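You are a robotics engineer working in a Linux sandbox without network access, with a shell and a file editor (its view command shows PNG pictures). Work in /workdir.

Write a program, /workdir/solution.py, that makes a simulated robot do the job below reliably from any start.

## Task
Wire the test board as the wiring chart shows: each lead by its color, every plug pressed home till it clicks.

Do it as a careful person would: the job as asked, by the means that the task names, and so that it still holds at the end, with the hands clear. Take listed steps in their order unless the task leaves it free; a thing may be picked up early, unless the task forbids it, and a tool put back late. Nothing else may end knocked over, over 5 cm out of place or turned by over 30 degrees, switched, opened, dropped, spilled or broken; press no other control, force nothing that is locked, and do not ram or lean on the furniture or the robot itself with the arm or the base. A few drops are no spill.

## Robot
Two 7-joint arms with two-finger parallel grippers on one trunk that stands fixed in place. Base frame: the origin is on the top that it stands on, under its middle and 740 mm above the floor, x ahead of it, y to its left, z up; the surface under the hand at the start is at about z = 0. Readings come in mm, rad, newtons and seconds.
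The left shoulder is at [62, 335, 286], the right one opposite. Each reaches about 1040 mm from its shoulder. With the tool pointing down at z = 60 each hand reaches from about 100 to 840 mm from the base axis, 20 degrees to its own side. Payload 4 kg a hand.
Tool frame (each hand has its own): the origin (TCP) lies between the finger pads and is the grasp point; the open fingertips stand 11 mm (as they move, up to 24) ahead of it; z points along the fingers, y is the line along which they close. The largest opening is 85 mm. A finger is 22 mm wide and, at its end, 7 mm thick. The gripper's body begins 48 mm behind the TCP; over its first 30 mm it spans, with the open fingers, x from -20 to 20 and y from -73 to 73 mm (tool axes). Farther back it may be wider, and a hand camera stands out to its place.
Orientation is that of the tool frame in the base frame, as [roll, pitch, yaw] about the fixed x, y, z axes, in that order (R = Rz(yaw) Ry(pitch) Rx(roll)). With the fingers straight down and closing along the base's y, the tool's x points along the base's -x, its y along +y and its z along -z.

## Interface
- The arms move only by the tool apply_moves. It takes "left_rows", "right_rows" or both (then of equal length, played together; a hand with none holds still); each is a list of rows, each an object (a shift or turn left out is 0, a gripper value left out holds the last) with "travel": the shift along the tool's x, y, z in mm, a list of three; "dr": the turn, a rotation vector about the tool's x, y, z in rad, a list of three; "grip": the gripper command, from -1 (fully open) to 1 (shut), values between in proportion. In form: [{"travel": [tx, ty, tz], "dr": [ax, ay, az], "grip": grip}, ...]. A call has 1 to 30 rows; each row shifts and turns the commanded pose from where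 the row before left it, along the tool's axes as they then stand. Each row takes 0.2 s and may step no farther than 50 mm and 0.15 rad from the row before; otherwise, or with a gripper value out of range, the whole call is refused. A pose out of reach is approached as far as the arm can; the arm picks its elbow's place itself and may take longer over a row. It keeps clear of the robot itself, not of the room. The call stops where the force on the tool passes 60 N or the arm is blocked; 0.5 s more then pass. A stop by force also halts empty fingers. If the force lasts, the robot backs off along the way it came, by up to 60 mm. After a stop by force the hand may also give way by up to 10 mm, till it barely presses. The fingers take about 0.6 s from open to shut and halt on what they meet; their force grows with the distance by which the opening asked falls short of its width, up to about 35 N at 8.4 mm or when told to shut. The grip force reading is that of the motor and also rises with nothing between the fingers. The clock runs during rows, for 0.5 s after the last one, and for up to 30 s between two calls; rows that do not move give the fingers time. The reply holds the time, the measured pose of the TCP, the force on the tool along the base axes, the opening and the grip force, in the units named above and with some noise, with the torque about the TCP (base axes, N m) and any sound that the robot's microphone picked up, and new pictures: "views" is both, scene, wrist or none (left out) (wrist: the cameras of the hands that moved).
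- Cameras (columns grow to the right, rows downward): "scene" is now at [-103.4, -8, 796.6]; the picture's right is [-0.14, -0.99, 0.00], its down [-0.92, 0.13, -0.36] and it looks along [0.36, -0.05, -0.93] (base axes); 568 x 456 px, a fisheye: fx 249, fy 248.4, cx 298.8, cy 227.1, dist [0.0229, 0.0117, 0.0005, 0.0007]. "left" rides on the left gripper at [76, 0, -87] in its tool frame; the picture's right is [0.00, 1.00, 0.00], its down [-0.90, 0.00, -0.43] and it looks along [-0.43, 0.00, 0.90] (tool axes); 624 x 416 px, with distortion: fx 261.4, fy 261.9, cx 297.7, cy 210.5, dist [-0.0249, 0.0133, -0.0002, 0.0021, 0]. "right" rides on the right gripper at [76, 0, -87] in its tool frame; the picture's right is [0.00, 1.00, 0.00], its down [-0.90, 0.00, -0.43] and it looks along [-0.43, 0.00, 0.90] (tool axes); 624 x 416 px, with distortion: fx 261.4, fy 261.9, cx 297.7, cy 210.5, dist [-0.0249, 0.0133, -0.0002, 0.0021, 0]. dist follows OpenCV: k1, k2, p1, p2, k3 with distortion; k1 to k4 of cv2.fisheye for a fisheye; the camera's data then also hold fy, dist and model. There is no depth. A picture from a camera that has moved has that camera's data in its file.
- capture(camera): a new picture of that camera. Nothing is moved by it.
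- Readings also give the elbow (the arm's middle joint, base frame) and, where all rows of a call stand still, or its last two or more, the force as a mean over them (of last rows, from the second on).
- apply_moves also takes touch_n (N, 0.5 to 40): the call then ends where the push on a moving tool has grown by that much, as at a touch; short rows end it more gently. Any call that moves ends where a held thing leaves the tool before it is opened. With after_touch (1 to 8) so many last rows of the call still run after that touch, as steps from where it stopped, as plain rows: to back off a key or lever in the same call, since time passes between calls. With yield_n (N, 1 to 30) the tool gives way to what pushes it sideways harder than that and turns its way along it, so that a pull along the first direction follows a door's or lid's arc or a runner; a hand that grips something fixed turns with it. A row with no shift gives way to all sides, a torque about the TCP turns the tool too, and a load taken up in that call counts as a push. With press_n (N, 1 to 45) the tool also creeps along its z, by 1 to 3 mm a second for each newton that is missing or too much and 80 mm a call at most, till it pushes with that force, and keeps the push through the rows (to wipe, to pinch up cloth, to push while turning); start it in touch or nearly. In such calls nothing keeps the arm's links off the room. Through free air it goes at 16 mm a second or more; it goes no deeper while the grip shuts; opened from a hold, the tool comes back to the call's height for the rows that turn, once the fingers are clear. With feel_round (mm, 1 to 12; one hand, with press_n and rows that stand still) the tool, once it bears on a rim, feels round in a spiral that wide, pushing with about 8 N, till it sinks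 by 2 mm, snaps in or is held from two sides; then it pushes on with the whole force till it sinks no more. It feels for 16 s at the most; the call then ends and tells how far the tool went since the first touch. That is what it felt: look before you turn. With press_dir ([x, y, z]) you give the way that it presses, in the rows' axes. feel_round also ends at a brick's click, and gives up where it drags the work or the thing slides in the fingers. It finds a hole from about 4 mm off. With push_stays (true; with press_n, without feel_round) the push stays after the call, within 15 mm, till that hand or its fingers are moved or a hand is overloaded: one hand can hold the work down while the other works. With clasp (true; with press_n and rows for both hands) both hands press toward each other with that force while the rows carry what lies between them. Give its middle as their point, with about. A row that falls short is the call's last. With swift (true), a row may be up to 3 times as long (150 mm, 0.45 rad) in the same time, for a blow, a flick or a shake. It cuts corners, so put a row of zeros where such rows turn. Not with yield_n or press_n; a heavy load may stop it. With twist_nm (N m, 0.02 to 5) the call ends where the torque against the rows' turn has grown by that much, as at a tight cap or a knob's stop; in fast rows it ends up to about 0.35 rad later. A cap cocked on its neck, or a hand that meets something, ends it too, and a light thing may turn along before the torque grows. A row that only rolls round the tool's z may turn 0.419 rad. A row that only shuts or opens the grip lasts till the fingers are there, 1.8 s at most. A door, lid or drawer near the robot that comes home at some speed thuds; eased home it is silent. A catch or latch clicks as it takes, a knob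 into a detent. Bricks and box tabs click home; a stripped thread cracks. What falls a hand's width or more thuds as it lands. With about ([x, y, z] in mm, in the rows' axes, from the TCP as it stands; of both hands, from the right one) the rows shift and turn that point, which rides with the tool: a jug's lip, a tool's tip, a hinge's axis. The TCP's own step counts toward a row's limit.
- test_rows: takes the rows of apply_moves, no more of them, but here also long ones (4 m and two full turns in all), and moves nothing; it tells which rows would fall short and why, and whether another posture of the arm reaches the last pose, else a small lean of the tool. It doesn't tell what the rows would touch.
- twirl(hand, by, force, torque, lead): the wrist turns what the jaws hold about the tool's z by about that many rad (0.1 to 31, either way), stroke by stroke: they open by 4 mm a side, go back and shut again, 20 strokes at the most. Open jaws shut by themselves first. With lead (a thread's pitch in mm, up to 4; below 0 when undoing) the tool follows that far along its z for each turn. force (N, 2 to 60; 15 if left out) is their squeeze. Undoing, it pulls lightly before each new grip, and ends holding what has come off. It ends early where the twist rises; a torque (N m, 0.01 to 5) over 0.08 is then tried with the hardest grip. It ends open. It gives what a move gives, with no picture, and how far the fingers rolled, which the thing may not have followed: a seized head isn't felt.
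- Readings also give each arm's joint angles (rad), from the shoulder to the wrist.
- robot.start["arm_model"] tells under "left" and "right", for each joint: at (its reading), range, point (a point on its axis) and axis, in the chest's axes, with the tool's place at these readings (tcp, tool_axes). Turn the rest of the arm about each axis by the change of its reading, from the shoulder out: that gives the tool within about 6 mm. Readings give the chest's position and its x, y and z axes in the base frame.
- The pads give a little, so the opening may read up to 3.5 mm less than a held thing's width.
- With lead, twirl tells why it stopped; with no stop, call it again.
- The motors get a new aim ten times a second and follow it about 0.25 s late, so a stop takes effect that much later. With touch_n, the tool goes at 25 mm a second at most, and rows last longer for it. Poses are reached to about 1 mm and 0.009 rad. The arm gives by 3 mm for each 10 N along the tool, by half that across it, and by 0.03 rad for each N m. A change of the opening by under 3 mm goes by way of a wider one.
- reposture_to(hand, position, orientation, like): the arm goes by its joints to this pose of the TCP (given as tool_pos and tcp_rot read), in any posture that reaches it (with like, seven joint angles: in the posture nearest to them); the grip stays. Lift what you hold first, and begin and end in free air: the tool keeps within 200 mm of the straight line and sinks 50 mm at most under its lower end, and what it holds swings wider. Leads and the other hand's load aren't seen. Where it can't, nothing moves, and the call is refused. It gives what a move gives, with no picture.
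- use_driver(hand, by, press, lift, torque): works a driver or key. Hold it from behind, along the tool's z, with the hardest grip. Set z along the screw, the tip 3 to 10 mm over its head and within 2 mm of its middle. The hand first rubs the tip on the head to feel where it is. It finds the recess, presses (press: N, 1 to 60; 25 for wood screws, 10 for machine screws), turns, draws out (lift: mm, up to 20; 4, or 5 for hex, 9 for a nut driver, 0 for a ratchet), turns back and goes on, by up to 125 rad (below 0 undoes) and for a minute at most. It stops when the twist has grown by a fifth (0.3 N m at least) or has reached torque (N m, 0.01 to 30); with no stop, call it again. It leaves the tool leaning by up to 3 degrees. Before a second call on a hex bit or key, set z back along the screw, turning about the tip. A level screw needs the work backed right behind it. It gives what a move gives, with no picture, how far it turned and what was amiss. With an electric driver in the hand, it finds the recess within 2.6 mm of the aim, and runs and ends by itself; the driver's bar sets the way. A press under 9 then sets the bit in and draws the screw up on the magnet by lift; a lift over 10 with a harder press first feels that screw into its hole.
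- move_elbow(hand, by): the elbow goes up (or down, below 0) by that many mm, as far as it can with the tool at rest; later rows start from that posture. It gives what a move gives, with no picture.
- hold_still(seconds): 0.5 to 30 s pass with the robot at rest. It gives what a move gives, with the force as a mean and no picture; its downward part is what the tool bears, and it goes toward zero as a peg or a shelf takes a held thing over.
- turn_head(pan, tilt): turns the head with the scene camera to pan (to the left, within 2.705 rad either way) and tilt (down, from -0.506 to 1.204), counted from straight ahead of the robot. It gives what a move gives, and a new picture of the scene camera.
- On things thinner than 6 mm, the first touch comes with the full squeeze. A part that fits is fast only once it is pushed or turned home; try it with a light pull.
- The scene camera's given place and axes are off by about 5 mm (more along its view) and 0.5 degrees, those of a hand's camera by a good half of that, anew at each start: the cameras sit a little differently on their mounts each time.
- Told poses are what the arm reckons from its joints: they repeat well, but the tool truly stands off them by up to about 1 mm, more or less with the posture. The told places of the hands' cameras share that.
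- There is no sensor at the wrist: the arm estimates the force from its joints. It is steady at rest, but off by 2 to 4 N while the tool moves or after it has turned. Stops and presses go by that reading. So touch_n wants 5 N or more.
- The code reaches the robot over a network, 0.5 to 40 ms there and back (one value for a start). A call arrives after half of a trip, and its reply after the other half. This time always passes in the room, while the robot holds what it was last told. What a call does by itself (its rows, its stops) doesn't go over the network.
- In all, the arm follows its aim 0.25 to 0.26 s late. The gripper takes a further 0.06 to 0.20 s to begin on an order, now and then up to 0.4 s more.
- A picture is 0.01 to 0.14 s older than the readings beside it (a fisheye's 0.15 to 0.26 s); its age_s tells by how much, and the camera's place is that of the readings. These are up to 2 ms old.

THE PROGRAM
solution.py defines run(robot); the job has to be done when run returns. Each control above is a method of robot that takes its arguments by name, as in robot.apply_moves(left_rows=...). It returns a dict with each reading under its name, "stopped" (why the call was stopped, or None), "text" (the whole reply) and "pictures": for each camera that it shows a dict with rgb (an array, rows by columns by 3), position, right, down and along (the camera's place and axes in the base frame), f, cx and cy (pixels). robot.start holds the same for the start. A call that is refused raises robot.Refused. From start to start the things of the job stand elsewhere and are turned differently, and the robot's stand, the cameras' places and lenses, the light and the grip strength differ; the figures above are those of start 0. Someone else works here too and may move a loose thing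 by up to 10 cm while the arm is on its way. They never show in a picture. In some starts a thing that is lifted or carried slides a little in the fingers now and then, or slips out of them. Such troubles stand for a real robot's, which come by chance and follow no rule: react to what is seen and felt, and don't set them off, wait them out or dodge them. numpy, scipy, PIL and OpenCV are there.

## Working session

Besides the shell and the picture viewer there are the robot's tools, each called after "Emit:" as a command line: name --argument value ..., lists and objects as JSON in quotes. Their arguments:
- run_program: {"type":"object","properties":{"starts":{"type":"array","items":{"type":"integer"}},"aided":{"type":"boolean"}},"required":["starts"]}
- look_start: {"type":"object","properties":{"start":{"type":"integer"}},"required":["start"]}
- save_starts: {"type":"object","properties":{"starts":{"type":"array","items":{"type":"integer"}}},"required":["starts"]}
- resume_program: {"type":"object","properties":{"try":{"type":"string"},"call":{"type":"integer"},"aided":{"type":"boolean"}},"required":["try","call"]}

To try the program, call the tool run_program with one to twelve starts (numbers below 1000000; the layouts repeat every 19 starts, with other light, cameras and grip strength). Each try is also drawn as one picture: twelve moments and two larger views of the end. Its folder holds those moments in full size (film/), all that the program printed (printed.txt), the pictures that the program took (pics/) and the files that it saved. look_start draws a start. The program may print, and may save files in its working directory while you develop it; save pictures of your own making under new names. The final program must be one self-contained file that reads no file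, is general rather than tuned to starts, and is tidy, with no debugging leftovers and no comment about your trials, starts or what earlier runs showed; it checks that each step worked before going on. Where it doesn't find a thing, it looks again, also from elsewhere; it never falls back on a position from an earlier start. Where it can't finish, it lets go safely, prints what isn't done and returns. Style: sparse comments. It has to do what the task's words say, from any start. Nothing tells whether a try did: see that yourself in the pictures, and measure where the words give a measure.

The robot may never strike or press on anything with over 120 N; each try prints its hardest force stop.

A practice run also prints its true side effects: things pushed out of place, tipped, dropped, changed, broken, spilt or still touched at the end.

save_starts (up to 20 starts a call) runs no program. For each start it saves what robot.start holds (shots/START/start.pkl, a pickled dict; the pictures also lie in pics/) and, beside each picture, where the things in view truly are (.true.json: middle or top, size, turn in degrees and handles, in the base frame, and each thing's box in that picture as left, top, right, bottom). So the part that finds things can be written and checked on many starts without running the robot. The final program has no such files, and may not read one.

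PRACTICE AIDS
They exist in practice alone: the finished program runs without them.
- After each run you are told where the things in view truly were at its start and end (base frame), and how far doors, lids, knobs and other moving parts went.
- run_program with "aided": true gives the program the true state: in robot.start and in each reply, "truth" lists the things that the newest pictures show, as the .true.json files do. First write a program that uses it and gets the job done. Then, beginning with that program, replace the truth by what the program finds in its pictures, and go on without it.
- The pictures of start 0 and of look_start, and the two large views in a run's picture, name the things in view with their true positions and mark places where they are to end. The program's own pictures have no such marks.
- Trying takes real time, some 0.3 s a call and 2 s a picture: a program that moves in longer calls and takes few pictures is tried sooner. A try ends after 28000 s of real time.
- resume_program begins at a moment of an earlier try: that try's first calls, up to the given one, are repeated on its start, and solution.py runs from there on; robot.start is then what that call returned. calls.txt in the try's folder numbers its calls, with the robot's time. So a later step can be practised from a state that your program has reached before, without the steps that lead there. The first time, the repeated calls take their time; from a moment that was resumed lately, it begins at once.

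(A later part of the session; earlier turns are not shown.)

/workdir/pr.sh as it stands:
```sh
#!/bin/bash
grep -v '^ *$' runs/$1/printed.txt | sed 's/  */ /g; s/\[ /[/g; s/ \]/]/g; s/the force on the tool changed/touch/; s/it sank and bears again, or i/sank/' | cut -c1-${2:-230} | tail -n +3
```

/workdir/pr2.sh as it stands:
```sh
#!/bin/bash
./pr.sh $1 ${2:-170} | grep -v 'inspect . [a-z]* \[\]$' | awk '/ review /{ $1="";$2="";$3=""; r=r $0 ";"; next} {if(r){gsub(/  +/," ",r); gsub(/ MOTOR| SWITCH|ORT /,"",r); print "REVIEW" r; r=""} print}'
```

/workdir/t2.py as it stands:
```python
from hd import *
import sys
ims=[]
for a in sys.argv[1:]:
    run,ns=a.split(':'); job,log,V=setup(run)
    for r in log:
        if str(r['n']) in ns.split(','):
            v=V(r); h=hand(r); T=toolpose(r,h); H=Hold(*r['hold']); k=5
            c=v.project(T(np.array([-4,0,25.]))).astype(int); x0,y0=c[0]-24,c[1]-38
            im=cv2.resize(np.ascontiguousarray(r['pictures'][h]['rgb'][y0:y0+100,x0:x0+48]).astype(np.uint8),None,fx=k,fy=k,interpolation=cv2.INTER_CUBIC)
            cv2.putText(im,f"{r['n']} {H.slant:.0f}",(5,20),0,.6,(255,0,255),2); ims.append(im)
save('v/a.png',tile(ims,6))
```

View /workdir/v/a.png

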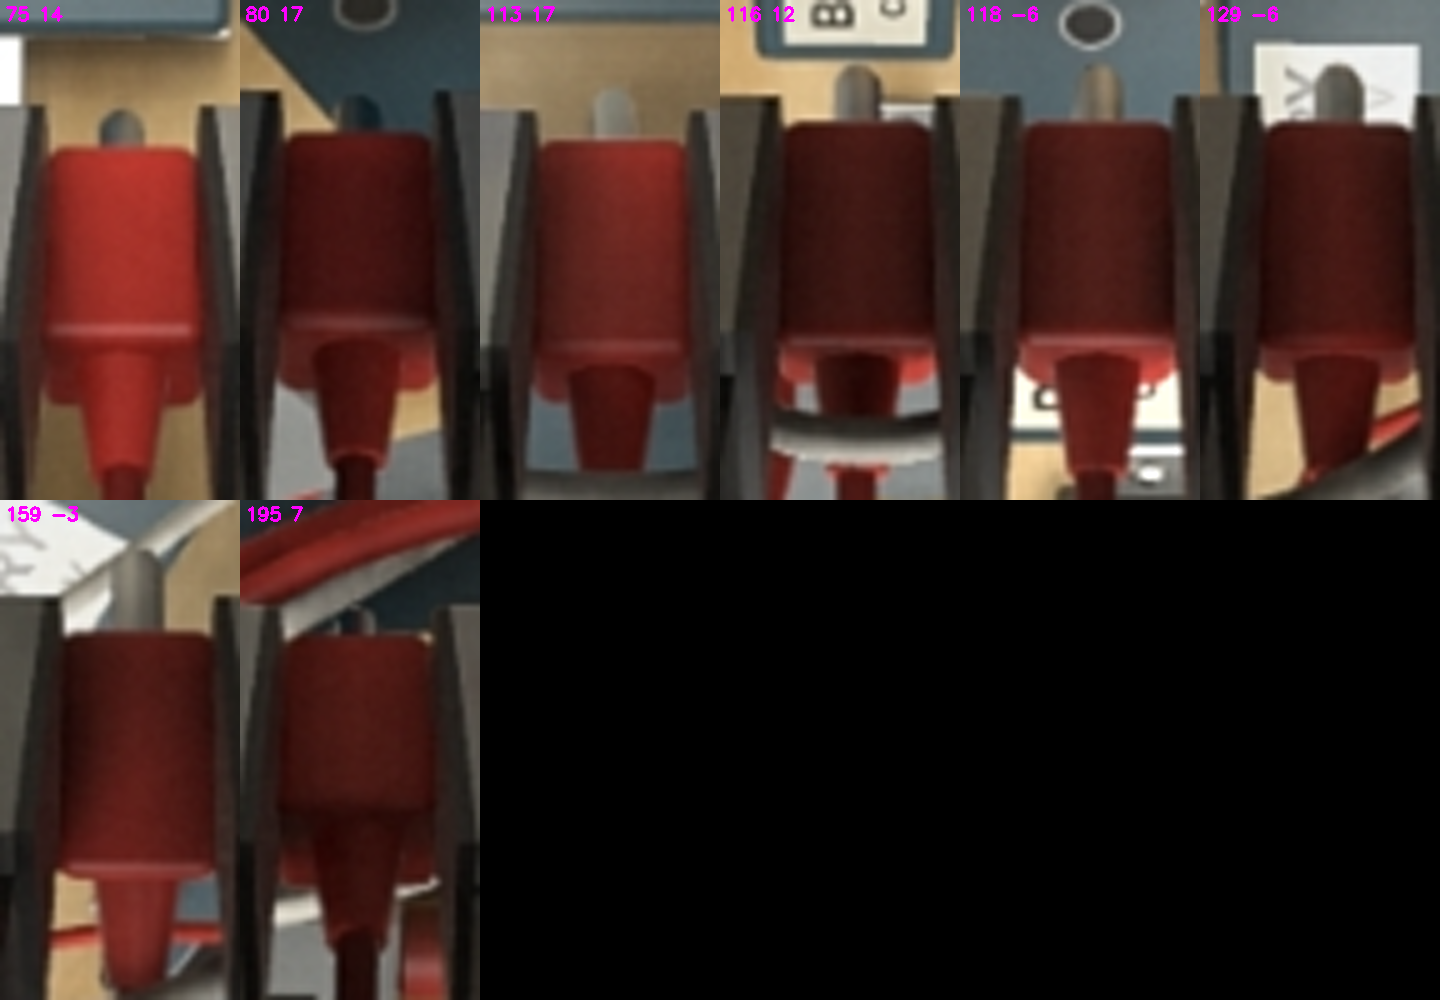

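```bash
cd /workdir && for s in 1 3 6 8; do echo == $s; ./pr2.sh 014_start$s | grep -v ' held \| push \|station\| hover \| plans \| inspect ' | cut -c1-160; done; for s in 9 14; do echo == $s; ./pr2.sh 014_start$s | grep -v ' held \| push \|station' | cut -c1-150; done
```

```text
== 1
[192 #89] SEATED ('POWER', 'red')
[258 #126] SEATED ('BATTERY', 'red')
[330 #165] SEATED ('INTAKE MOTOR', 'blue')
[427 #216] SEATED ('PORT 5', 'blue')
[495 #258] SEATED ('BUMP SWITCH', 'white')
[573 #297] SEATED ('PORT 8', 'white')
The yellow lead: the fingers met something above the plug.
The yellow lead: the fingers met something above the plug.
[738 #381] SEATED ('RIGHT MOTOR', 'green')
[799 #417] SEATED ('PORT 3', 'green')
The yellow lead: the fingers met something above the plug.
[962 #492] SEATED ('LEFT MOTOR', 'yellow')
[1027 #528] SEATED ('PORT 2', 'yellow')
REVIEW POWER 0.36 2.8; BATTERY 0.84 0.9; P2 0.87 1.0; LEFT 0.46 1.5; P3 0.88 0.5; RIGHT 0.79 -1.5; INTAKE 0.78 -1.0; P5 0.80 -1.0; BUMP 0.72 -1.0; P8 0.58 -0.5;
All leads are wired as the chart shows.
[1046 #538] END 10 cpu 82 ['snap', 'snap', 'snap', 'snap', 'snap', 'snap', 'snap', 'snap', 'snap', 'snap']
== 3
[201 #89] SEATED ('POWER', 'red')
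[264 #128] SEATED ('BATTERY', 'red')
[337 #167] SEATED ('INTAKE MOTOR', 'blue')
[401 #203] SEATED ('PORT 5', 'blue')
[470 #243] SEATED ('BUMP SWITCH', 'white')
[541 #281] SEATED ('PORT 8', 'white')
[622 #322] SEATED ('LEFT MOTOR', 'yellow')
[686 #358] SEATED ('PORT 2', 'yellow')
[757 #398] SEATED ('RIGHT MOTOR', 'green')
[819 #434] SEATED ('PORT 3', 'green')
REVIEW POWER 0.84 0.6; BATTERY 0.95 0.0; P2 0.69 6.0; LEFT 0.88 -1.0; RIGHT 0.90 0.6; P3 0.95 -0.5; INTAKE 0.93 0.0; P5 0.90 0.5; P8 0.84 -1.7; BUMP 0.57 1.0;
All leads are wired as the chart shows.
[837 #444] END 10 cpu 67 ['snap', 'snap', 'snap', 'snap', 'snap', 'snap', 'snap', 'snap', 'snap', 'snap']
== 6
[207 #93] SEATED ('POWER', 'red')
[234 #108] regrip 0 20.9
[334 #152] SEATED ('BATTERY', 'red')
[413 #196] SEATED ('PORT 5', 'blue')
[529 #258] SEATED ('INTAKE MOTOR', 'blue')
[615 #308] SEATED ('BUMP SWITCH', 'white')
[699 #350] SEATED ('PORT 8', 'white')
[760 #386] SEATED ('LEFT MOTOR', 'yellow')
[769 #392] tow left 2.8 [261.3 121.3 47.3] 18 [-0.3 0.2 -0.9]
[782 #397] pinched [-0.3 0. -5.6] 3.1
[789 #401] laid [179.7 220.5 -4.] -42.7575255997036 3.1
The yellow lead: its plug had to be moved to where a hand can take it.
[857 #442] SEATED ('PORT 2', 'yellow')
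[944 #489] SEATED ('RIGHT MOTOR', 'green')
[1013 #533] SEATED ('PORT 3', 'green')
REVIEW POWER 0.38 -1.5; BATTERY 0.33 6.2; P2 0.82 2.0; LEFT 0.76 -0.8; RIGHT 0.86 -0.6; P3 0.89 0.5; INTAKE 0.95 0.6; P5 0.46 -0.7; BUMP 0.45 -1.0; P8 0.83 -1.2
All leads are wired as the chart shows.
[1031 #543] END 10 cpu 80 ['snap', 'snap', 'snap', 'snap', 'snap', 'snap', 'snap', 'snap', 'snap', 'snap']
== 8
[198 #89] SEATED ('POWER', 'red')
[265 #125] SEATED ('BATTERY', 'red')
[340 #165] SEATED ('INTAKE MOTOR', 'blue')
[410 #202] SEATED ('PORT 5', 'blue')
[481 #241] SEATED ('BUMP SWITCH', 'white')
[544 #278] SEATED ('PORT 8', 'white')
[630 #321] SEATED ('LEFT MOTOR', 'yellow')
[701 #360] SEATED ('PORT 2', 'yellow')
[774 #400] SEATED ('RIGHT MOTOR', 'green')
[846 #437] SEATED ('PORT 3', 'green')
REVIEW BATTERY 0.77 -0.3; POWER 0.78 3.5; LEFT 0.90 0.1; P2 0.89 1.5; P3 0.75 7.5; RIGHT 0.88 1.5; P5 0.74 1.0; INTAKE 0.89 1.4; P8 0.39 1.9; BUMP 0.38 -0.2;
All leads are wired as the chart shows.
[868 #448] END 10 cpu 67 ['snap', 'snap', 'snap', 'snap', 'snap', 'snap', 'snap', 'snap', 'snap', 'snap']
== 9
[160 #62] inspect r red ['0.95 [145.4 -314.9 6.6] h20 [0. -0. 1.]', '0.94 [130.4 -275.7 6.8] h21 [0. -0. 1.]']
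[160 #62] plans ['POWER r 2.0 (46, 1.3) 32 br0/25', 'POWER r 1.9 (46, 1.3) 32 br0/25']
[165 #65] hover 1.00 [130.6 -275.8 6.7] h21 [0. -0. 1.] ([130.0, -274.0, 7.0], 21.0, 90)
[210 #93] SEATED ('POWER', 'red')
[222 #98] inspect r red ['0.97 [120. -299.1 9.8] h49 [-0.1 -0.2 1.]']
[222 #98] plans []
[222 #98] tow right 4.2 [164.8 -252. 49.5] 18 [-0.4 -0.5 -0.8]
[239 #104] pinched [-0.5 -0.5 -6.] 0.0
[246 #108] laid [200. -360. -8.7] 49.43859532994581 0.0
The red lead: its plug had to be moved to where a hand can take it.
[261 #117] inspect r red ['0.96 [138.4 -277.4 7.6] h66 [0. -0.1 1.]', '0.44 [144.4 -264.7 6.9] h61 [0. -0. 1.]']
[261 #117] plans ['BATTERY r 2.5 (38, 1.3) 32 br0/14']
[271 #122] hover 1.00 [137.6 -276.8 6.1] h65 [-0. -0.1 1.] ([137.0, -276.0, 7.0], 66.0, 90)
The red lead: the plug can't be stood upright for BATTERY.
[285 #131] laid [139.5 -180. 2.4] 65.47333294029605 15.9
[305 #140] inspect r red ['0.72 [134.6 -196.3 7.2] h72 [-0. -0. 1.]', '0.46 [139.8 -179.6 9.7] h67 [0.2 -0.1 1.]']
[305 #140] plans ['BATTERY r 4.0 (22, 1.3) 32 br0/15']
[315 #143] hover 0.79 [134.6 -195.8 7.8] h72 [0. -0.1 1.] ([135.0, -195.0, 7.0], 72.0, 90)
The red lead: the plug can't be stood upright for BATTERY.
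!! [353 #166] apply_moves None pop []
[388 #186] SEATED ('POWER', 'red')
REVIEW POWER 0.89 -1.2;
[418 #202] inspect l blue ['0.99 [91.2 111.9 7.3] h19 [0. 0. 1.]', '0.93 [78. 151.8 7.1] h18 [-0. -0. 1.]']
[418 #202] plans ['PORT 5 l 3.4 (46, 1.3) 32 br0/25', 'PORT 5 l 3.5 (46, 1.3) 32 br0/25']
[424 #205] hover 1.00 [91.2 112. 7.6] h18 [0. -0.1 1.] ([90.0, 111.0, 7.0], 19.0, 90)
[469 #233] SEATED ('PORT 5', 'blue')
[476 #238] inspect l blue ['0.90 [156.2 170. 10.7] h-20 [-0.2 -0.3 0.9]']
[476 #238] plans ['INTAKE MOTOR l 9.8 (46, 1.3) 32 br0/24', 'INTAKE MOTOR r 9.7 (46, 1.3) 32 br0/24']
[490 #241] hover 0.95 [156.4 169.9 11.1] h-21 [-0.2 -0.4 0.9] ([155.0, 170.0, 12.0], -32.0, 82)
The blue lead: the fingers met something above the plug.
[506 #252] inspect l blue ['0.94 [156.4 170.2 10.2] h-22 [-0.1 -0.4 0.9]', '0.42 [171.9 166.6 16.7] h-30 [0.1 0. 1.]']
[506 #252] plans ['INTAKE MOTOR l 9.5 (38, 1.3) 32 br0/25', 'INTAKE MOTOR r 9.7 (38, 1.3) 32 br0/25']
[513 #256] hover 0.95 [156.3 170. 10.3] h-22 [-0.1 -0.4 0.9] ([155.0, 170.0, 12.0], -32.0, 82)
The blue lead: the fingers met something above the plug.
[529 #267] inspect l blue ['0.95 [156.3 170.2 10.5] h-22 [-0.1 -0.4 0.9]']
[529 #267] plans ['INTAKE MOTOR l 9.6 (22, 1.3) 32 br0/25', 'INTAKE MOTOR r 9.4 (22, 1.3) 32 br0/25']
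[536 #271] hover 0.95 [156.6 170.2 11.] h-21 [-0.1 -0.5 0.9] ([155.0, 170.0, 12.0], -32.0, 82)
The blue lead: the fingers met something above the plug.
!! [565 #285] apply_moves None pop []
[604 #306] SEATED ('PORT 5', 'blue')
REVIEW POWER 0.94 0.1; P5 0.89 0.0;
[632 #322] inspect r white ['1.00 [169.7 -490.2 6.6] h20 [0. 0. 1.]', '0.98 [155.3 -451. 6.9] h21 [0. -0. 1.]']
[632 #322] plans ['BUMP SWITCH r 3.1 (46, 1.3) 32 br0/25', 'BUMP SWITCH r 3.2 (46, 1.3) 32 br0/25']
[640 #326] hover 0.93 [155.7 -450.6 6.2] h21 [0. 0. 1.] ([154.0, -450.0, 7.0], 20.0, 90)
[687 #354] SEATED ('BUMP SWITCH', 'white')
[696 #359] inspect r white ['0.58 [363.9 -425.6 7.2] h104 [0.1 0. 1.]']
[700 #361] inspect r white ['0.71 [364. -425.1 6.5] h105 [-0. 0. 1.]']
[700 #361] plans ['PORT 8 r 3.2 (54, 1.3) 32 br0/25']
[712 #365] hover 1.00 [363.9 -425.1 6.4] h106 [-0. 0. 1.] ([364.0, -426.0, 7.0], -74.0, 90)
[782 #401] SEATED ('PORT 8', 'white')
[798 #409] inspect l yellow ['0.98 [169.8 191.9 7.8] h11 [0. 0.1 1.]', '0.98 [175.1 149.6 7.9] h1 [0. 0.1 1.]']
[798 #409] plans ['LEFT MOTOR l 4.0 (54, 1.3) 32 br0/25', 'LEFT MOTOR l 4.1 (46, 1.3) 32 br0/25']
[803 #412] hover 1.00 [174.9 149. 6.5] h2 [0. 0.1 1.] ([173.0, 149.0, 7.0], 1.0, 90)
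[850 #440] SEATED ('LEFT MOTOR', 'yellow')
[864 #446] inspect l yellow ['0.90 [171.3 246.9 7.] h-49 [0. 0. 1.]']
[864 #446] plans ['PORT 2 l 1.8 (46, 1.3) 32 br0/25']
[873 #450] hover 0.99 [171.1 246.6 7.] h-49 [0. 0. 1.] ([171.0, 248.0, 8.0], 146.0, 90)
[920 #478] SEATED ('PORT 2', 'yellow')
[940 #488] inspect r green ['0.83 [282.9 -288.2 7.5] h12 [0. 0. 1.]', '0.37 [306.5 -326.7 8.3] h12 [0.1 0. 1.]']
[940 #488] plans []
The green lead: no hand can get at its plug.
[946 #492] inspect r green ['0.97 [283.2 -288.1 7.] h12 [0. 0. 1.]', '0.40 [310.9 -325.3 8.2] h12 [0.1 0. 1.]']
[946 #492] plans []
[946 #492] tow right 8.8 [424.7 -276.4 34.1] 18 [0. 0. -1.]
[959 #498] pinched [-0.3 0.3 1.9] 0.0
[967 #502] laid [199.2 -339.7 -4.8] 12.146455962915143 0.0
The green lead: its plug had to be moved to where a hand can take it.
[981 #511] inspect r red ['0.95 [245.9 -362.1 9.7] h38 [-0. 0.4 0.9]']
[981 #511] plans ['BATTERY r 2.2 (46, 1.3) 32 br0/14']
[989 #515] hover 0.95 [246. -361.7 9.3] h38 [-0. 0.4 0.9] ([245.0, -361.0, 11.0], 217.0, 90)
[993 #518] regrip 0 20.4
The red lead: the fingers didn't close on the plug's sides.
[1009 #528] inspect r red ['0.93 [246.8 -362.8 8.3] h41 [0. 0.2 1.]']
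[1009 #528] plans ['BATTERY r 2.3 (38, 1.3) 32 br0/15']
[1016 #532] hover 0.96 [247.1 -362.3 8.5] h41 [-0. 0.3 1.] ([246.0, -361.0, 11.0], 220.0, 90)
[1021 #535] regrip 0 20.7
[1067 #564] SEATED ('BATTERY', 'red')
[1084 #573] inspect l blue ['0.87 [344.3 127.1 25.6] h-88 [-0.3 -0.2 0.9]']
[1084 #573] plans ['INTAKE MOTOR l 9.3 (46, 1.3) 32 br0/21', 'INTAKE MOTOR r 8.9 (46, 1.3) 32 br0/21']
[1102 #578] hover 0.69 [345.1 126. 23.8] h-94 [-0.6 -0.2 0.8] ([344.0, 127.0, 24.0], -2.0, 62)
The blue lead: the plug didn't click into INTAKE MOTOR.
[1203 #630] laid [360.3 220.5 15.6] -90.03891816591938 14.1
[1218 #640] inspect l blue ['0.93 [348.9 195.8 7.] h-100 [-0. -0. 1.]']
[1218 #640] plans ['INTAKE MOTOR l 2.0 (30, 1.3) 32 br0/25']
[1227 #644] hover 1.00 [348.8 196. 7.4] h-101 [-0. -0. 1.] ([350.0, 197.0, 8.0], -66.0, 90)
[1271 #672] SEATED ('INTAKE MOTOR', 'blue')
[1293 #681] inspect r green ['0.92 [290.9 -320.5 7.3] h12 [0. -0. 1.]', '0.92 [283.1 -288.3 8.] h12 [0. 0.1 1.]']
[1293 #681] plans ['RIGHT MOTOR r 4.4 (38, 1.3) 26 br0/25']
[1300 #685] hover 1.00 [291.2 -320.3 7.3] h12 [0. 0. 1.] ([289.0, -320.0, 7.0], 12.0, 90)
[1359 #716] SEATED ('RIGHT MOTOR', 'green')
[1366 #721] inspect r green ['0.57 [232.8 -260.9 15.2] h-96 [-0.2 0.5 0.8]', '0.43 [229.2 -278.8 14.5] h-101 [-0.3 0.1 1.]']
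[1366 #721] plans []
[1366 #721] tow left 2.6 [228.6 -294.9 46.5] 18 [0. 0. -1.]
[1394 #732] pinched [-0.3 0.6 -6.3] 0.0
[1411 #737] laid [139.8 -220. -1.2] 53.90417539932572 0.0
The green lead: its plug had to be moved to where a hand can take it.
[1447 #752] inspect r green ['0.84 [240.2 -244.3 14.9] h-81 [0. -0.2 1.]']
[1447 #752] plans []
[1447 #752] tow right 5.3 [262. -355.7 25.6] 18 [-0.1 0.6 -0.8]
[1463 #758] pinched [-0.3 -0. -0.3] 0.0
[1471 #762] laid [199.6 -340.6 14.6] -20.842619322170002 0.0
The green lead: its plug had to be moved to where a hand can take it.
[1485 #771] inspect r green ['0.71 [238.2 -238.5 15.4] h-82 [-0.1 -0.2 1.]']
[1485 #771] plans []
[1485 #771] tow left 3.2 [244.5 -295.8 49.2] 18 [0. 0. -1.]
[1509 #782] pinched [-0.2 0. -6.5] 0.0
[1522 #786] laid [140. -180.2 -3.5] 38.12394560045978 0.0
The green lead: its plug had to be moved to where a hand can take it.
!! [1560 #802] apply_moves None pop []
[1600 #821] SEATED ('RIGHT MOTOR', 'green')
REVIEW POWER 0.50 -1.2; BATTERY 0.86 -0.4; P2 0.83 3.0; LEFT 0.84 1.0; RIGHT 0.88 0.0; P5 0.74 1.5; INTAKE 0.71 3.8; P8 0.78 -0.2; BUMP 0.51 -0.5;
[1619 #833] inspect r green ['0.76 [350.1 -346.5 9.9] h165 [0.1 -0.2 1.]']
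[1619 #833] plans ['PORT 3 l 4.6 (30, 1.3) 32 br0/25']
[1643 #843] hover 0.87 [348.7 -346.7 8.2] h161 [-0. -0.1 1.] ([351.0, -347.0, 8.0], 251.0, 91)
[1698 #871] SEATED ('PORT 3', 'green')
REVIEW POWER 0.67 0.7; BATTERY 0.91 0.8; P2 0.86 2.5; LEFT 0.91 1.5; P3 0.82 2.2; RIGHT 0.91 1.4; P5 0.90 0.8; INTAKE 0.82 1.0; P8 0.85 -0.2; BUMP 0.3
All leads are wired as the chart shows.
[1724 #883] END 10 cpu 114 ['snap', 'pop', 'snap', 'snap', 'pop', 'snap', 'snap', 'snap', 'snap', 'snap', 'snap', 'snap', 'snap', 'pop', 'snap', 'snap
== 14
[144 #57] inspect r red ['0.98 [396.3 -373.2 6.3] h23 [0. 0. 1.]', '0.95 [379.9 -334.3 6.5] h23 [0. -0. 1.]']
[144 #57] plans ['POWER r 2.6 (38, 1.3) 32 br0/25', 'POWER r 2.4 (38, 1.3) 32 br0/25']
[152 #61] hover 1.00 [379.7 -334.1 6.9] h23 [0. 0. 1.] ([380.0, -333.0, 7.0], 23.0, 90)
[195 #88] SEATED ('POWER', 'red')
[203 #94] inspect r red ['0.97 [399.5 -295. 9.5] h100 [-0.2 0.1 1.]']
[203 #94] plans ['BATTERY r 1.9 (46, 1.3) 32 br0/25']
[222 #99] hover 0.98 [399.2 -294.9 9.8] h100 [-0.2 0.1 1.] ([399.0, -293.0, 9.0], 99.0, 79)
The red lead: the plug didn't click into BATTERY.
[381 #161] laid [440.2 -280.2 6.5] 120.3191519509868 16.1
[396 #170] inspect r red ['0.97 [437.9 -272.7 9.3] h96 [-0.2 0.1 1.]']
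[396 #170] plans ['BATTERY r 1.1 (30, 1.3) 32 br0/25']
[402 #174] hover 1.00 [437.8 -272.7 9.4] h96 [-0.2 0.1 1.] ([438.0, -271.0, 9.0], 96.0, 81)
The red lead: the plug didn't click into BATTERY.
[558 #237] laid [179.7 0.1 13.8] -60.853404351688695 16.1
[585 #251] inspect l red ['0.98 [178. 7.5 7.] h12 [-0. 0. 1.]']
[585 #251] plans ['BATTERY l 1.7 (22, 1.3) 32 br0/9']
[591 #254] hover 1.00 [177.9 7.6 7.2] h12 [-0. 0. 1.] ([177.0, 7.0, 7.0], 11.0, 90)
The red lead: the plug didn't click into BATTERY.
[713 #303] laid [460. -280.3 10.5] 178.8116474686766 16.1
!! [750 #323] apply_moves None pop []
[787 #343] SEATED ('POWER', 'red')
REVIEW BATTERY 0.00 4.0; POWER 0.93 -0.4;
[818 #360] inspect l blue ['0.92 [337.9 326.2 7.1] h26 [0. -0. 1.]', '0.91 [356.2 288.6 7.1] h26 [0. 0. 1.]']
[818 #360] plans ['INTAKE MOTOR l 2.2 (46, 1.3) 32 br0/25', 'INTAKE MOTOR l 2.0 (46, 1.3) 32 br0/25']
[826 #364] hover 1.00 [356.5 288.8 7.] h26 [0. 0. 1.] ([354.0, 287.0, 7.0], 26.0, 90)
[868 #391] SEATED ('INTAKE MOTOR', 'blue')
[878 #396] inspect l blue ['0.86 [373.5 281.5 7.3] h-43 [-0. -0.1 1.]']
[878 #396] plans ['PORT 5 l 2.6 (38, 1.3) 32 br0/25']
[890 #400] hover 1.00 [373.5 280.5 7.4] h-41 [-0. 0. 1.] ([372.0, 281.0, 8.0], -46.0, 90)
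[937 #428] SEATED ('PORT 5', 'blue')
[955 #437] inspect r white ['0.99 [222. -486.2 6.6] h-39 [-0. 0. 1.]', '0.98 [248. -453.6 6.8] h-38 [-0. -0. 1.]', '0.41 [233.8 -445.2 9.3] h-44 [-0.1
[955 #437] plans ['BUMP SWITCH r 2.7 (46, 1.3) 32 br0/25', 'BUMP SWITCH r 2.6 (46, 1.3) 32 br0/25']
[962 #441] hover 0.93 [248.4 -453.2 5.9] h-39 [-0. -0. 1.] ([248.0, -451.0, 7.0], -39.0, 90)
[1010 #469] SEATED ('BUMP SWITCH', 'white')
[1019 #475] inspect r white ['0.92 [261.1 -398.8 7.9] h63 [-0. 0.2 1.]']
[1019 #475] plans ['PORT 8 r 2.3 (46, 1.3) 32 br0/25']
[1033 #479] hover 0.99 [261.1 -398.3 7.6] h63 [0. 0.2 1.] ([260.0, -398.0, 8.0], 97.0, 90)
[1099 #516] SEATED ('PORT 8', 'white')
[1118 #525] inspect l yellow ['0.99 [137.6 248.4 7.5] h34 [0. -0.1 1.]', '0.99 [161.8 213.7 7.1] h36 [0. 0. 1.]']
[1118 #525] plans ['LEFT MOTOR l 3.2 (46, 1.3) 32 br0/24']
[1122 #528] hover 1.00 [161.8 213.7 7.2] h36 [0. 0. 1.] ([160.0, 212.0, 7.0], 35.0, 90)
[1168 #555] SEATED ('LEFT MOTOR', 'yellow')
[1177 #561] inspect l yellow ['0.82 [133.5 243.3 7.4] h-33 [-0. -0.1 1.]']
[1177 #561] plans ['PORT 2 l 1.7 (46, 1.3) 32 br0/25']
[1190 #565] hover 1.00 [132.6 243. 6.3] h-31 [0. -0. 1.] ([131.0, 243.0, 8.0], 172.0, 90)
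[1237 #593] SEATED ('PORT 2', 'yellow')
[1255 #603] inspect r green ['0.97 [187.4 -242.3 7.6] h11 [0.1 -0. 1.]', '0.96 [194.9 -283.7 7.5] h10 [0. -0. 1.]']
[1255 #603] plans ['RIGHT MOTOR r 2.9 (46, 1.3) 32 br0/25', 'RIGHT MOTOR r 3.0 (46, 1.3) 32 br0/25']
[1262 #607] hover 1.00 [187.6 -242.2 7.7] h11 [0.1 0. 1.] ([186.0, -241.0, 7.0], 11.0, 90)
[1322 #643] SEATED ('RIGHT MOTOR', 'green')
[1337 #650] inspect r green ['0.95 [125.8 -274.6 8.2] h7 [-0. -0.1 1.]']
[1337 #650] plans ['PORT 3 r 2.3 (46, 1.3) 32 br0/25']
[1344 #654] hover 0.98 [125.5 -274.1 7.7] h6 [0. -0.1 1.] ([124.0, -273.0, 8.0], 93.0, 90)
[1403 #691] SEATED ('PORT 3', 'green')
[1412 #696] inspect r red ['0.96 [451.9 -246.5 7.7] h-142 [0. 0. 1.]']
[1416 #698] inspect r red ['0.93 [451.2 -247.4 9.2] h-142 [0.1 0.1 1.]']
[1416 #698] plans ['BATTERY r 6.0 (30, 5) 32 br0/25']
[1428 #703] hover 0.95 [450.6 -247.4 9.5] h-141 [0.1 0.3 1.] ([451.0, -246.0, 9.0], 219.0, 90)
[1485 #732] SEATED ('BATTERY', 'red')
REVIEW BATTERY 0.91 -0.5; POWER 0.94 1.3; P2 0.89 1.5; LEFT 0.86 -0.6; P3 0.86 2.2; RIGHT 0.85 2.0; INTAKE 0.91 1.0; P5 0.90 1.8; P8 0.79 0.5; BUMP 0.
All leads are wired as the chart shows.
[1507 #743] END 10 cpu 87 ['snap', 'pop', 'snap', 'snap', 'snap', 'snap', 'snap', 'snap', 'snap', 'snap', 'snap', 'snap']
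```

```bash
cd /workdir && ./pr2.sh 014_start14 | awk '/#99\]/{p=1} /#323\]/{p=0} p' | cut -c1-130 | awk '/ push /{n++; if(n>3) next} !/ push /{n=0} {print}'; python3 t2.py 014_start14:$(./pr2.sh 014_start14 | grep ' held ' | sed 's/.*#\([0-9]*\)\] held.*/\1/' | awk '$1>100 && $1<300' | sed -n '1,5p;12,15p;24,26p' | tr '\n' ',')
```

```text
[222 #99] hover 0.98 [399.2 -294.9 9.8] h100 [-0.2 0.1 1.] ([399.0, -293.0, 9.0], 99.0, 79)
[228 #104] held gap 16.4 [-4.6 -0. 21.8] 51.5 tilt 86 true [-7.2 -0.1 21.5] 79 11.0
[236 #107] station [48.4 -19.5 73.5] 180 w0.0
 [-4.5 -2. -1.4] 11.4[247 #114] held gap 16.1 [-6.2 -0. 20.3] 2.0 tilt 27 true [-8. -0.4 20.3] 57 90.0
[251 #117] held gap 16.1 [-3.4 -0. 21.8] -5.5 tilt 7 true [-8.4 0.5 20.6] 30 30.0
[254 #119] held gap 16.1 [-4.6 -0. 23.3] -5.5 tilt 0 true [-7.9 0.1 20.] 38 31.0
[257 #121] push [-0.6 0.3 3.2] [0.4 -1.6 -1.5] None touch
[258 #122] push [-0.6 0.5 2.4] [-4.5 -5. 19.8] None 
[275 #123] push [-9.5 1.3 -0.5] [6.7 -4. 5.8] None 
[279 #126] held gap 16.1 [-5. -0. 23.3] -5.5 tilt 3 true [-7.7 0.2 20.4] 41 30.0
[281 #128] held gap 16.1 [-5. -0. 23.3] -5.5 tilt 0 true [-7.8 0.4 20.7] 39 30.0
[284 #130] held gap 16.1 [-5. -0. 23.3] -5.5 tilt 0 true [-7.9 -0. 20.7] 39 30.0
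[286 #132] push [-0.4 -0. 2.7] [0.1 -0.7 2.1] None touch
[288 #133] push [-0.3 0.1 2.3] [-4.5 -2.4 20.9] None 
[305 #134] push [-0.2 1. 2.5] [-0.6 2.1 6.7] None 
[325 #141] held gap 16.1 [-5. -0. 23.3] -5.5 tilt 0 true [-7.8 0.4 20.4] 41 30.0
[327 #143] held gap 16.1 [-5.8 -0. 23.3] -5.5 tilt 0 true [-8.4 -0.2 20.1] 41 30.0
[329 #145] held gap 16.1 [-5.4 -0. 23.3] -5.5 tilt 0 true [-7.8 0.4 20.3] 41 30.0
[332 #147] push [-0.3 -0.3 2.2] [-1.5 0.7 0.1] None touch
[334 #148] push [-0.3 -0.1 1.6] [-4.7 -2.7 19.7] None 
[351 #149] push [-0.2 0.7 1.9] [-0.4 3.5 5.3] None 
[371 #156] held gap 16.1 [-6.2 -0. 23.3] -3.0 tilt 3 true [-7.6 0.8 19.8] 46 30.0
The red lead: the plug didn't click into BATTERY.
[381 #161] laid [440.2 -280.2 6.5] 120.3191519509868 16.1
[396 #170] inspect r red ['0.97 [437.9 -272.7 9.3] h96 [-0.2 0.1 1.]']
[396 #170] plans ['BATTERY r 1.1 (30, 1.3) 32 br0/25']
[402 #174] hover 1.00 [437.8 -272.7 9.4] h96 [-0.2 0.1 1.] ([438.0, -271.0, 9.0], 96.0, 81)
[409 #179] held gap 16.1 [-2. -0. 22.6] 62.5 tilt 83 true [-4.3 0.3 22.6] 81 7.0
[419 #181] station [78. -59. 66.7] -90 w0.0
 [-1.2 -6.4 -2.8] 11.8[430 #188] held gap 16.1 [-4.5 -0. 21.2] -3.0 tilt 22 true [-7. -0.2 21.9] 66 -180.0
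[434 #191] held gap 16.1 [-4.5 -0. 21.2] -3.0 tilt 0 true [-6.9 -0.1 22.] 44 180.0
[436 #193] held gap 16.1 [-4.5 -0. 21.2] -3.0 tilt 0 true [-6.7 0.3 21.2] 44 180.0
[439 #195] push [0.1 0.4 4.7] [-0.8 -0.4 1.1] None touch
[441 #196] push [0.3 0. 4.3] [-5.4 -4.4 19.8] None 
[458 #197] push [0.7 -0.9 4.4] [1.1 0.8 7.4] None 
[477 #204] held gap 16.1 [-5.7 -0. 19.7] 2.0 tilt 5 true [-6.8 -0.2 20.9] 52 -180.0
[479 #206] held gap 16.1 [-5.3 -0. 19.7] -3.0 tilt 5 true [-7.1 -0.1 21.] 47 -180.0
[481 #208] held gap 16.1 [-4.1 -0. 19.7] -3.0 tilt 0 true [-6.3 -0.4 21.1] 52 -180.0
[484 #210] push [-0.3 0.2 3.7] [-1.5 -1.2 0.8] None touch
[486 #211] push [-0. -0.1 3.3] [-6.5 -5.4 21.] None 
[503 #212] push [-0.1 -1.8 3.4] [1.7 0.8 5.4] None 
[522 #219] held gap 16.1 [-4.9 -0. 18.2] -5.5 tilt 3 true [-6.7 -0.5 20.6] 57 180.0
[524 #221] held gap 16.1 [-4.1 -0. 16.7] -5.5 tilt 0 true [-6.5 0.3 20.4] 59 180.0
[526 #223] held gap 16.1 [-3.7 -0. 16.7] -5.5 tilt 0 true [-6.7 -0.4 20.6] 59 180.0
[529 #225] push [0.6 0.4 4.2] [0.4 0.8 0.1] None touch
[531 #226] push [0.8 0.1 4.] [-4.5 -4.1 18.7] None 
[540 #227] push [-0.3 -11.1 4.1] [0.3 3.1 5.] None 
[543 #229] held gap 16.1 [-3.3 -0. 16.7] -5.5 tilt 0 true [-6.1 -0. 21.] 60 179.0
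The red lead: the plug didn't click into BATTERY.
[558 #237] laid [179.7 0.1 13.8] -60.853404351688695 16.1
[585 #251] inspect l red ['0.98 [178. 7.5 7.] h12 [-0. 0. 1.]']
[585 #251] plans ['BATTERY l 1.7 (22, 1.3) 32 br0/9']
[591 #254] hover 1.00 [177.9 7.6 7.2] h12 [-0. 0. 1.] ([177.0, 7.0, 7.0], 11.0, 90)
[598 #259] held gap 16.1 [0.9 -0. 22.2] 68.0 tilt 90 true [-0.6 0.3 22.8] 89 -78.0
[608 #261] station [41.8 -19.5 66.1] 180 w0.0
 [-4.6 2.9 -1.6] 11.2[618 #268] held gap 16.1 [-2.4 -0. 23.8] -0.5 tilt 24 true [-5.2 -0.1 22.6] 63 90.0
[621 #270] held gap 16.1 [-1.2 -0. 23.8] -0.5 tilt 0 true [-5.5 -0.5 22.] 38 120.0
[624 #272] held gap 16.1 [-1.6 -0. 23.8] -0.5 tilt 0 true [-5.2 0.1 22.4] 38 120.0
[626 #274] push [-0.7 -0. 4.6] [-0.4 -0.6 0.] None touch
[628 #275] push [-0.8 -0.2 3.9] [-5.6 3.8 20.6] None 
[645 #276] push [-8.8 0.3 0.8] [0.1 -0.8 3.8] None 
[649 #279] held gap 16.1 [-2. -0. 23.8] -0.5 tilt 4 true [-5.3 -0.4 22.5] 42 116.0
[651 #281] held gap 16.1 [-0.4 -0. 22.3] -3.0 tilt 2 true [-5.1 -0.5 22.3] 39 120.0
[653 #283] held gap 16.1 [-0.8 -0. 22.3] -3.0 tilt 0 true [-4.8 -0.2 21.8] 41 120.0
[656 #285] push [-0.3 0.2 5.7] [0.1 0.7 1.1] None touch
[673 #286] push [-9.1 0.7 2.5] [9.3 -4.4 4.5] None 
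[676 #288] held gap 16.1 [-1.2 -0. 22.3] -3.0 tilt 1 true [-5.9 -0.1 22.3] 41 119.0
[677 #290] held gap 16.1 [-0.8 -0. 22.3] -3.0 tilt 0 true [-5.7 0. 22.3] 41 120.0
[680 #292] held gap 16.1 [-0.8 -0. 22.3] -3.0 tilt 0 true [-5.6 -0.5 22.5] 41 120.0
[682 #294] push [-0.2 0.2 5.5] [-0.7 0.2 0.] None touch
[684 #295] push [-0.6 -0.3 4.7] [-6.7 4.6 20.8] None 
[701 #296] push [-10.4 -0. 3.] [5.6 -2.6 6.] None 
[703 #298] held gap 16.1 [-1.2 -0. 22.3] -0.5 tilt 3 true [-5.4 -0.1 22.3] 41 119.0
The red lead: the plug didn't click into BATTERY.
[713 #303] laid [460. -280.3 10.5] 178.8116474686766 16.1
```

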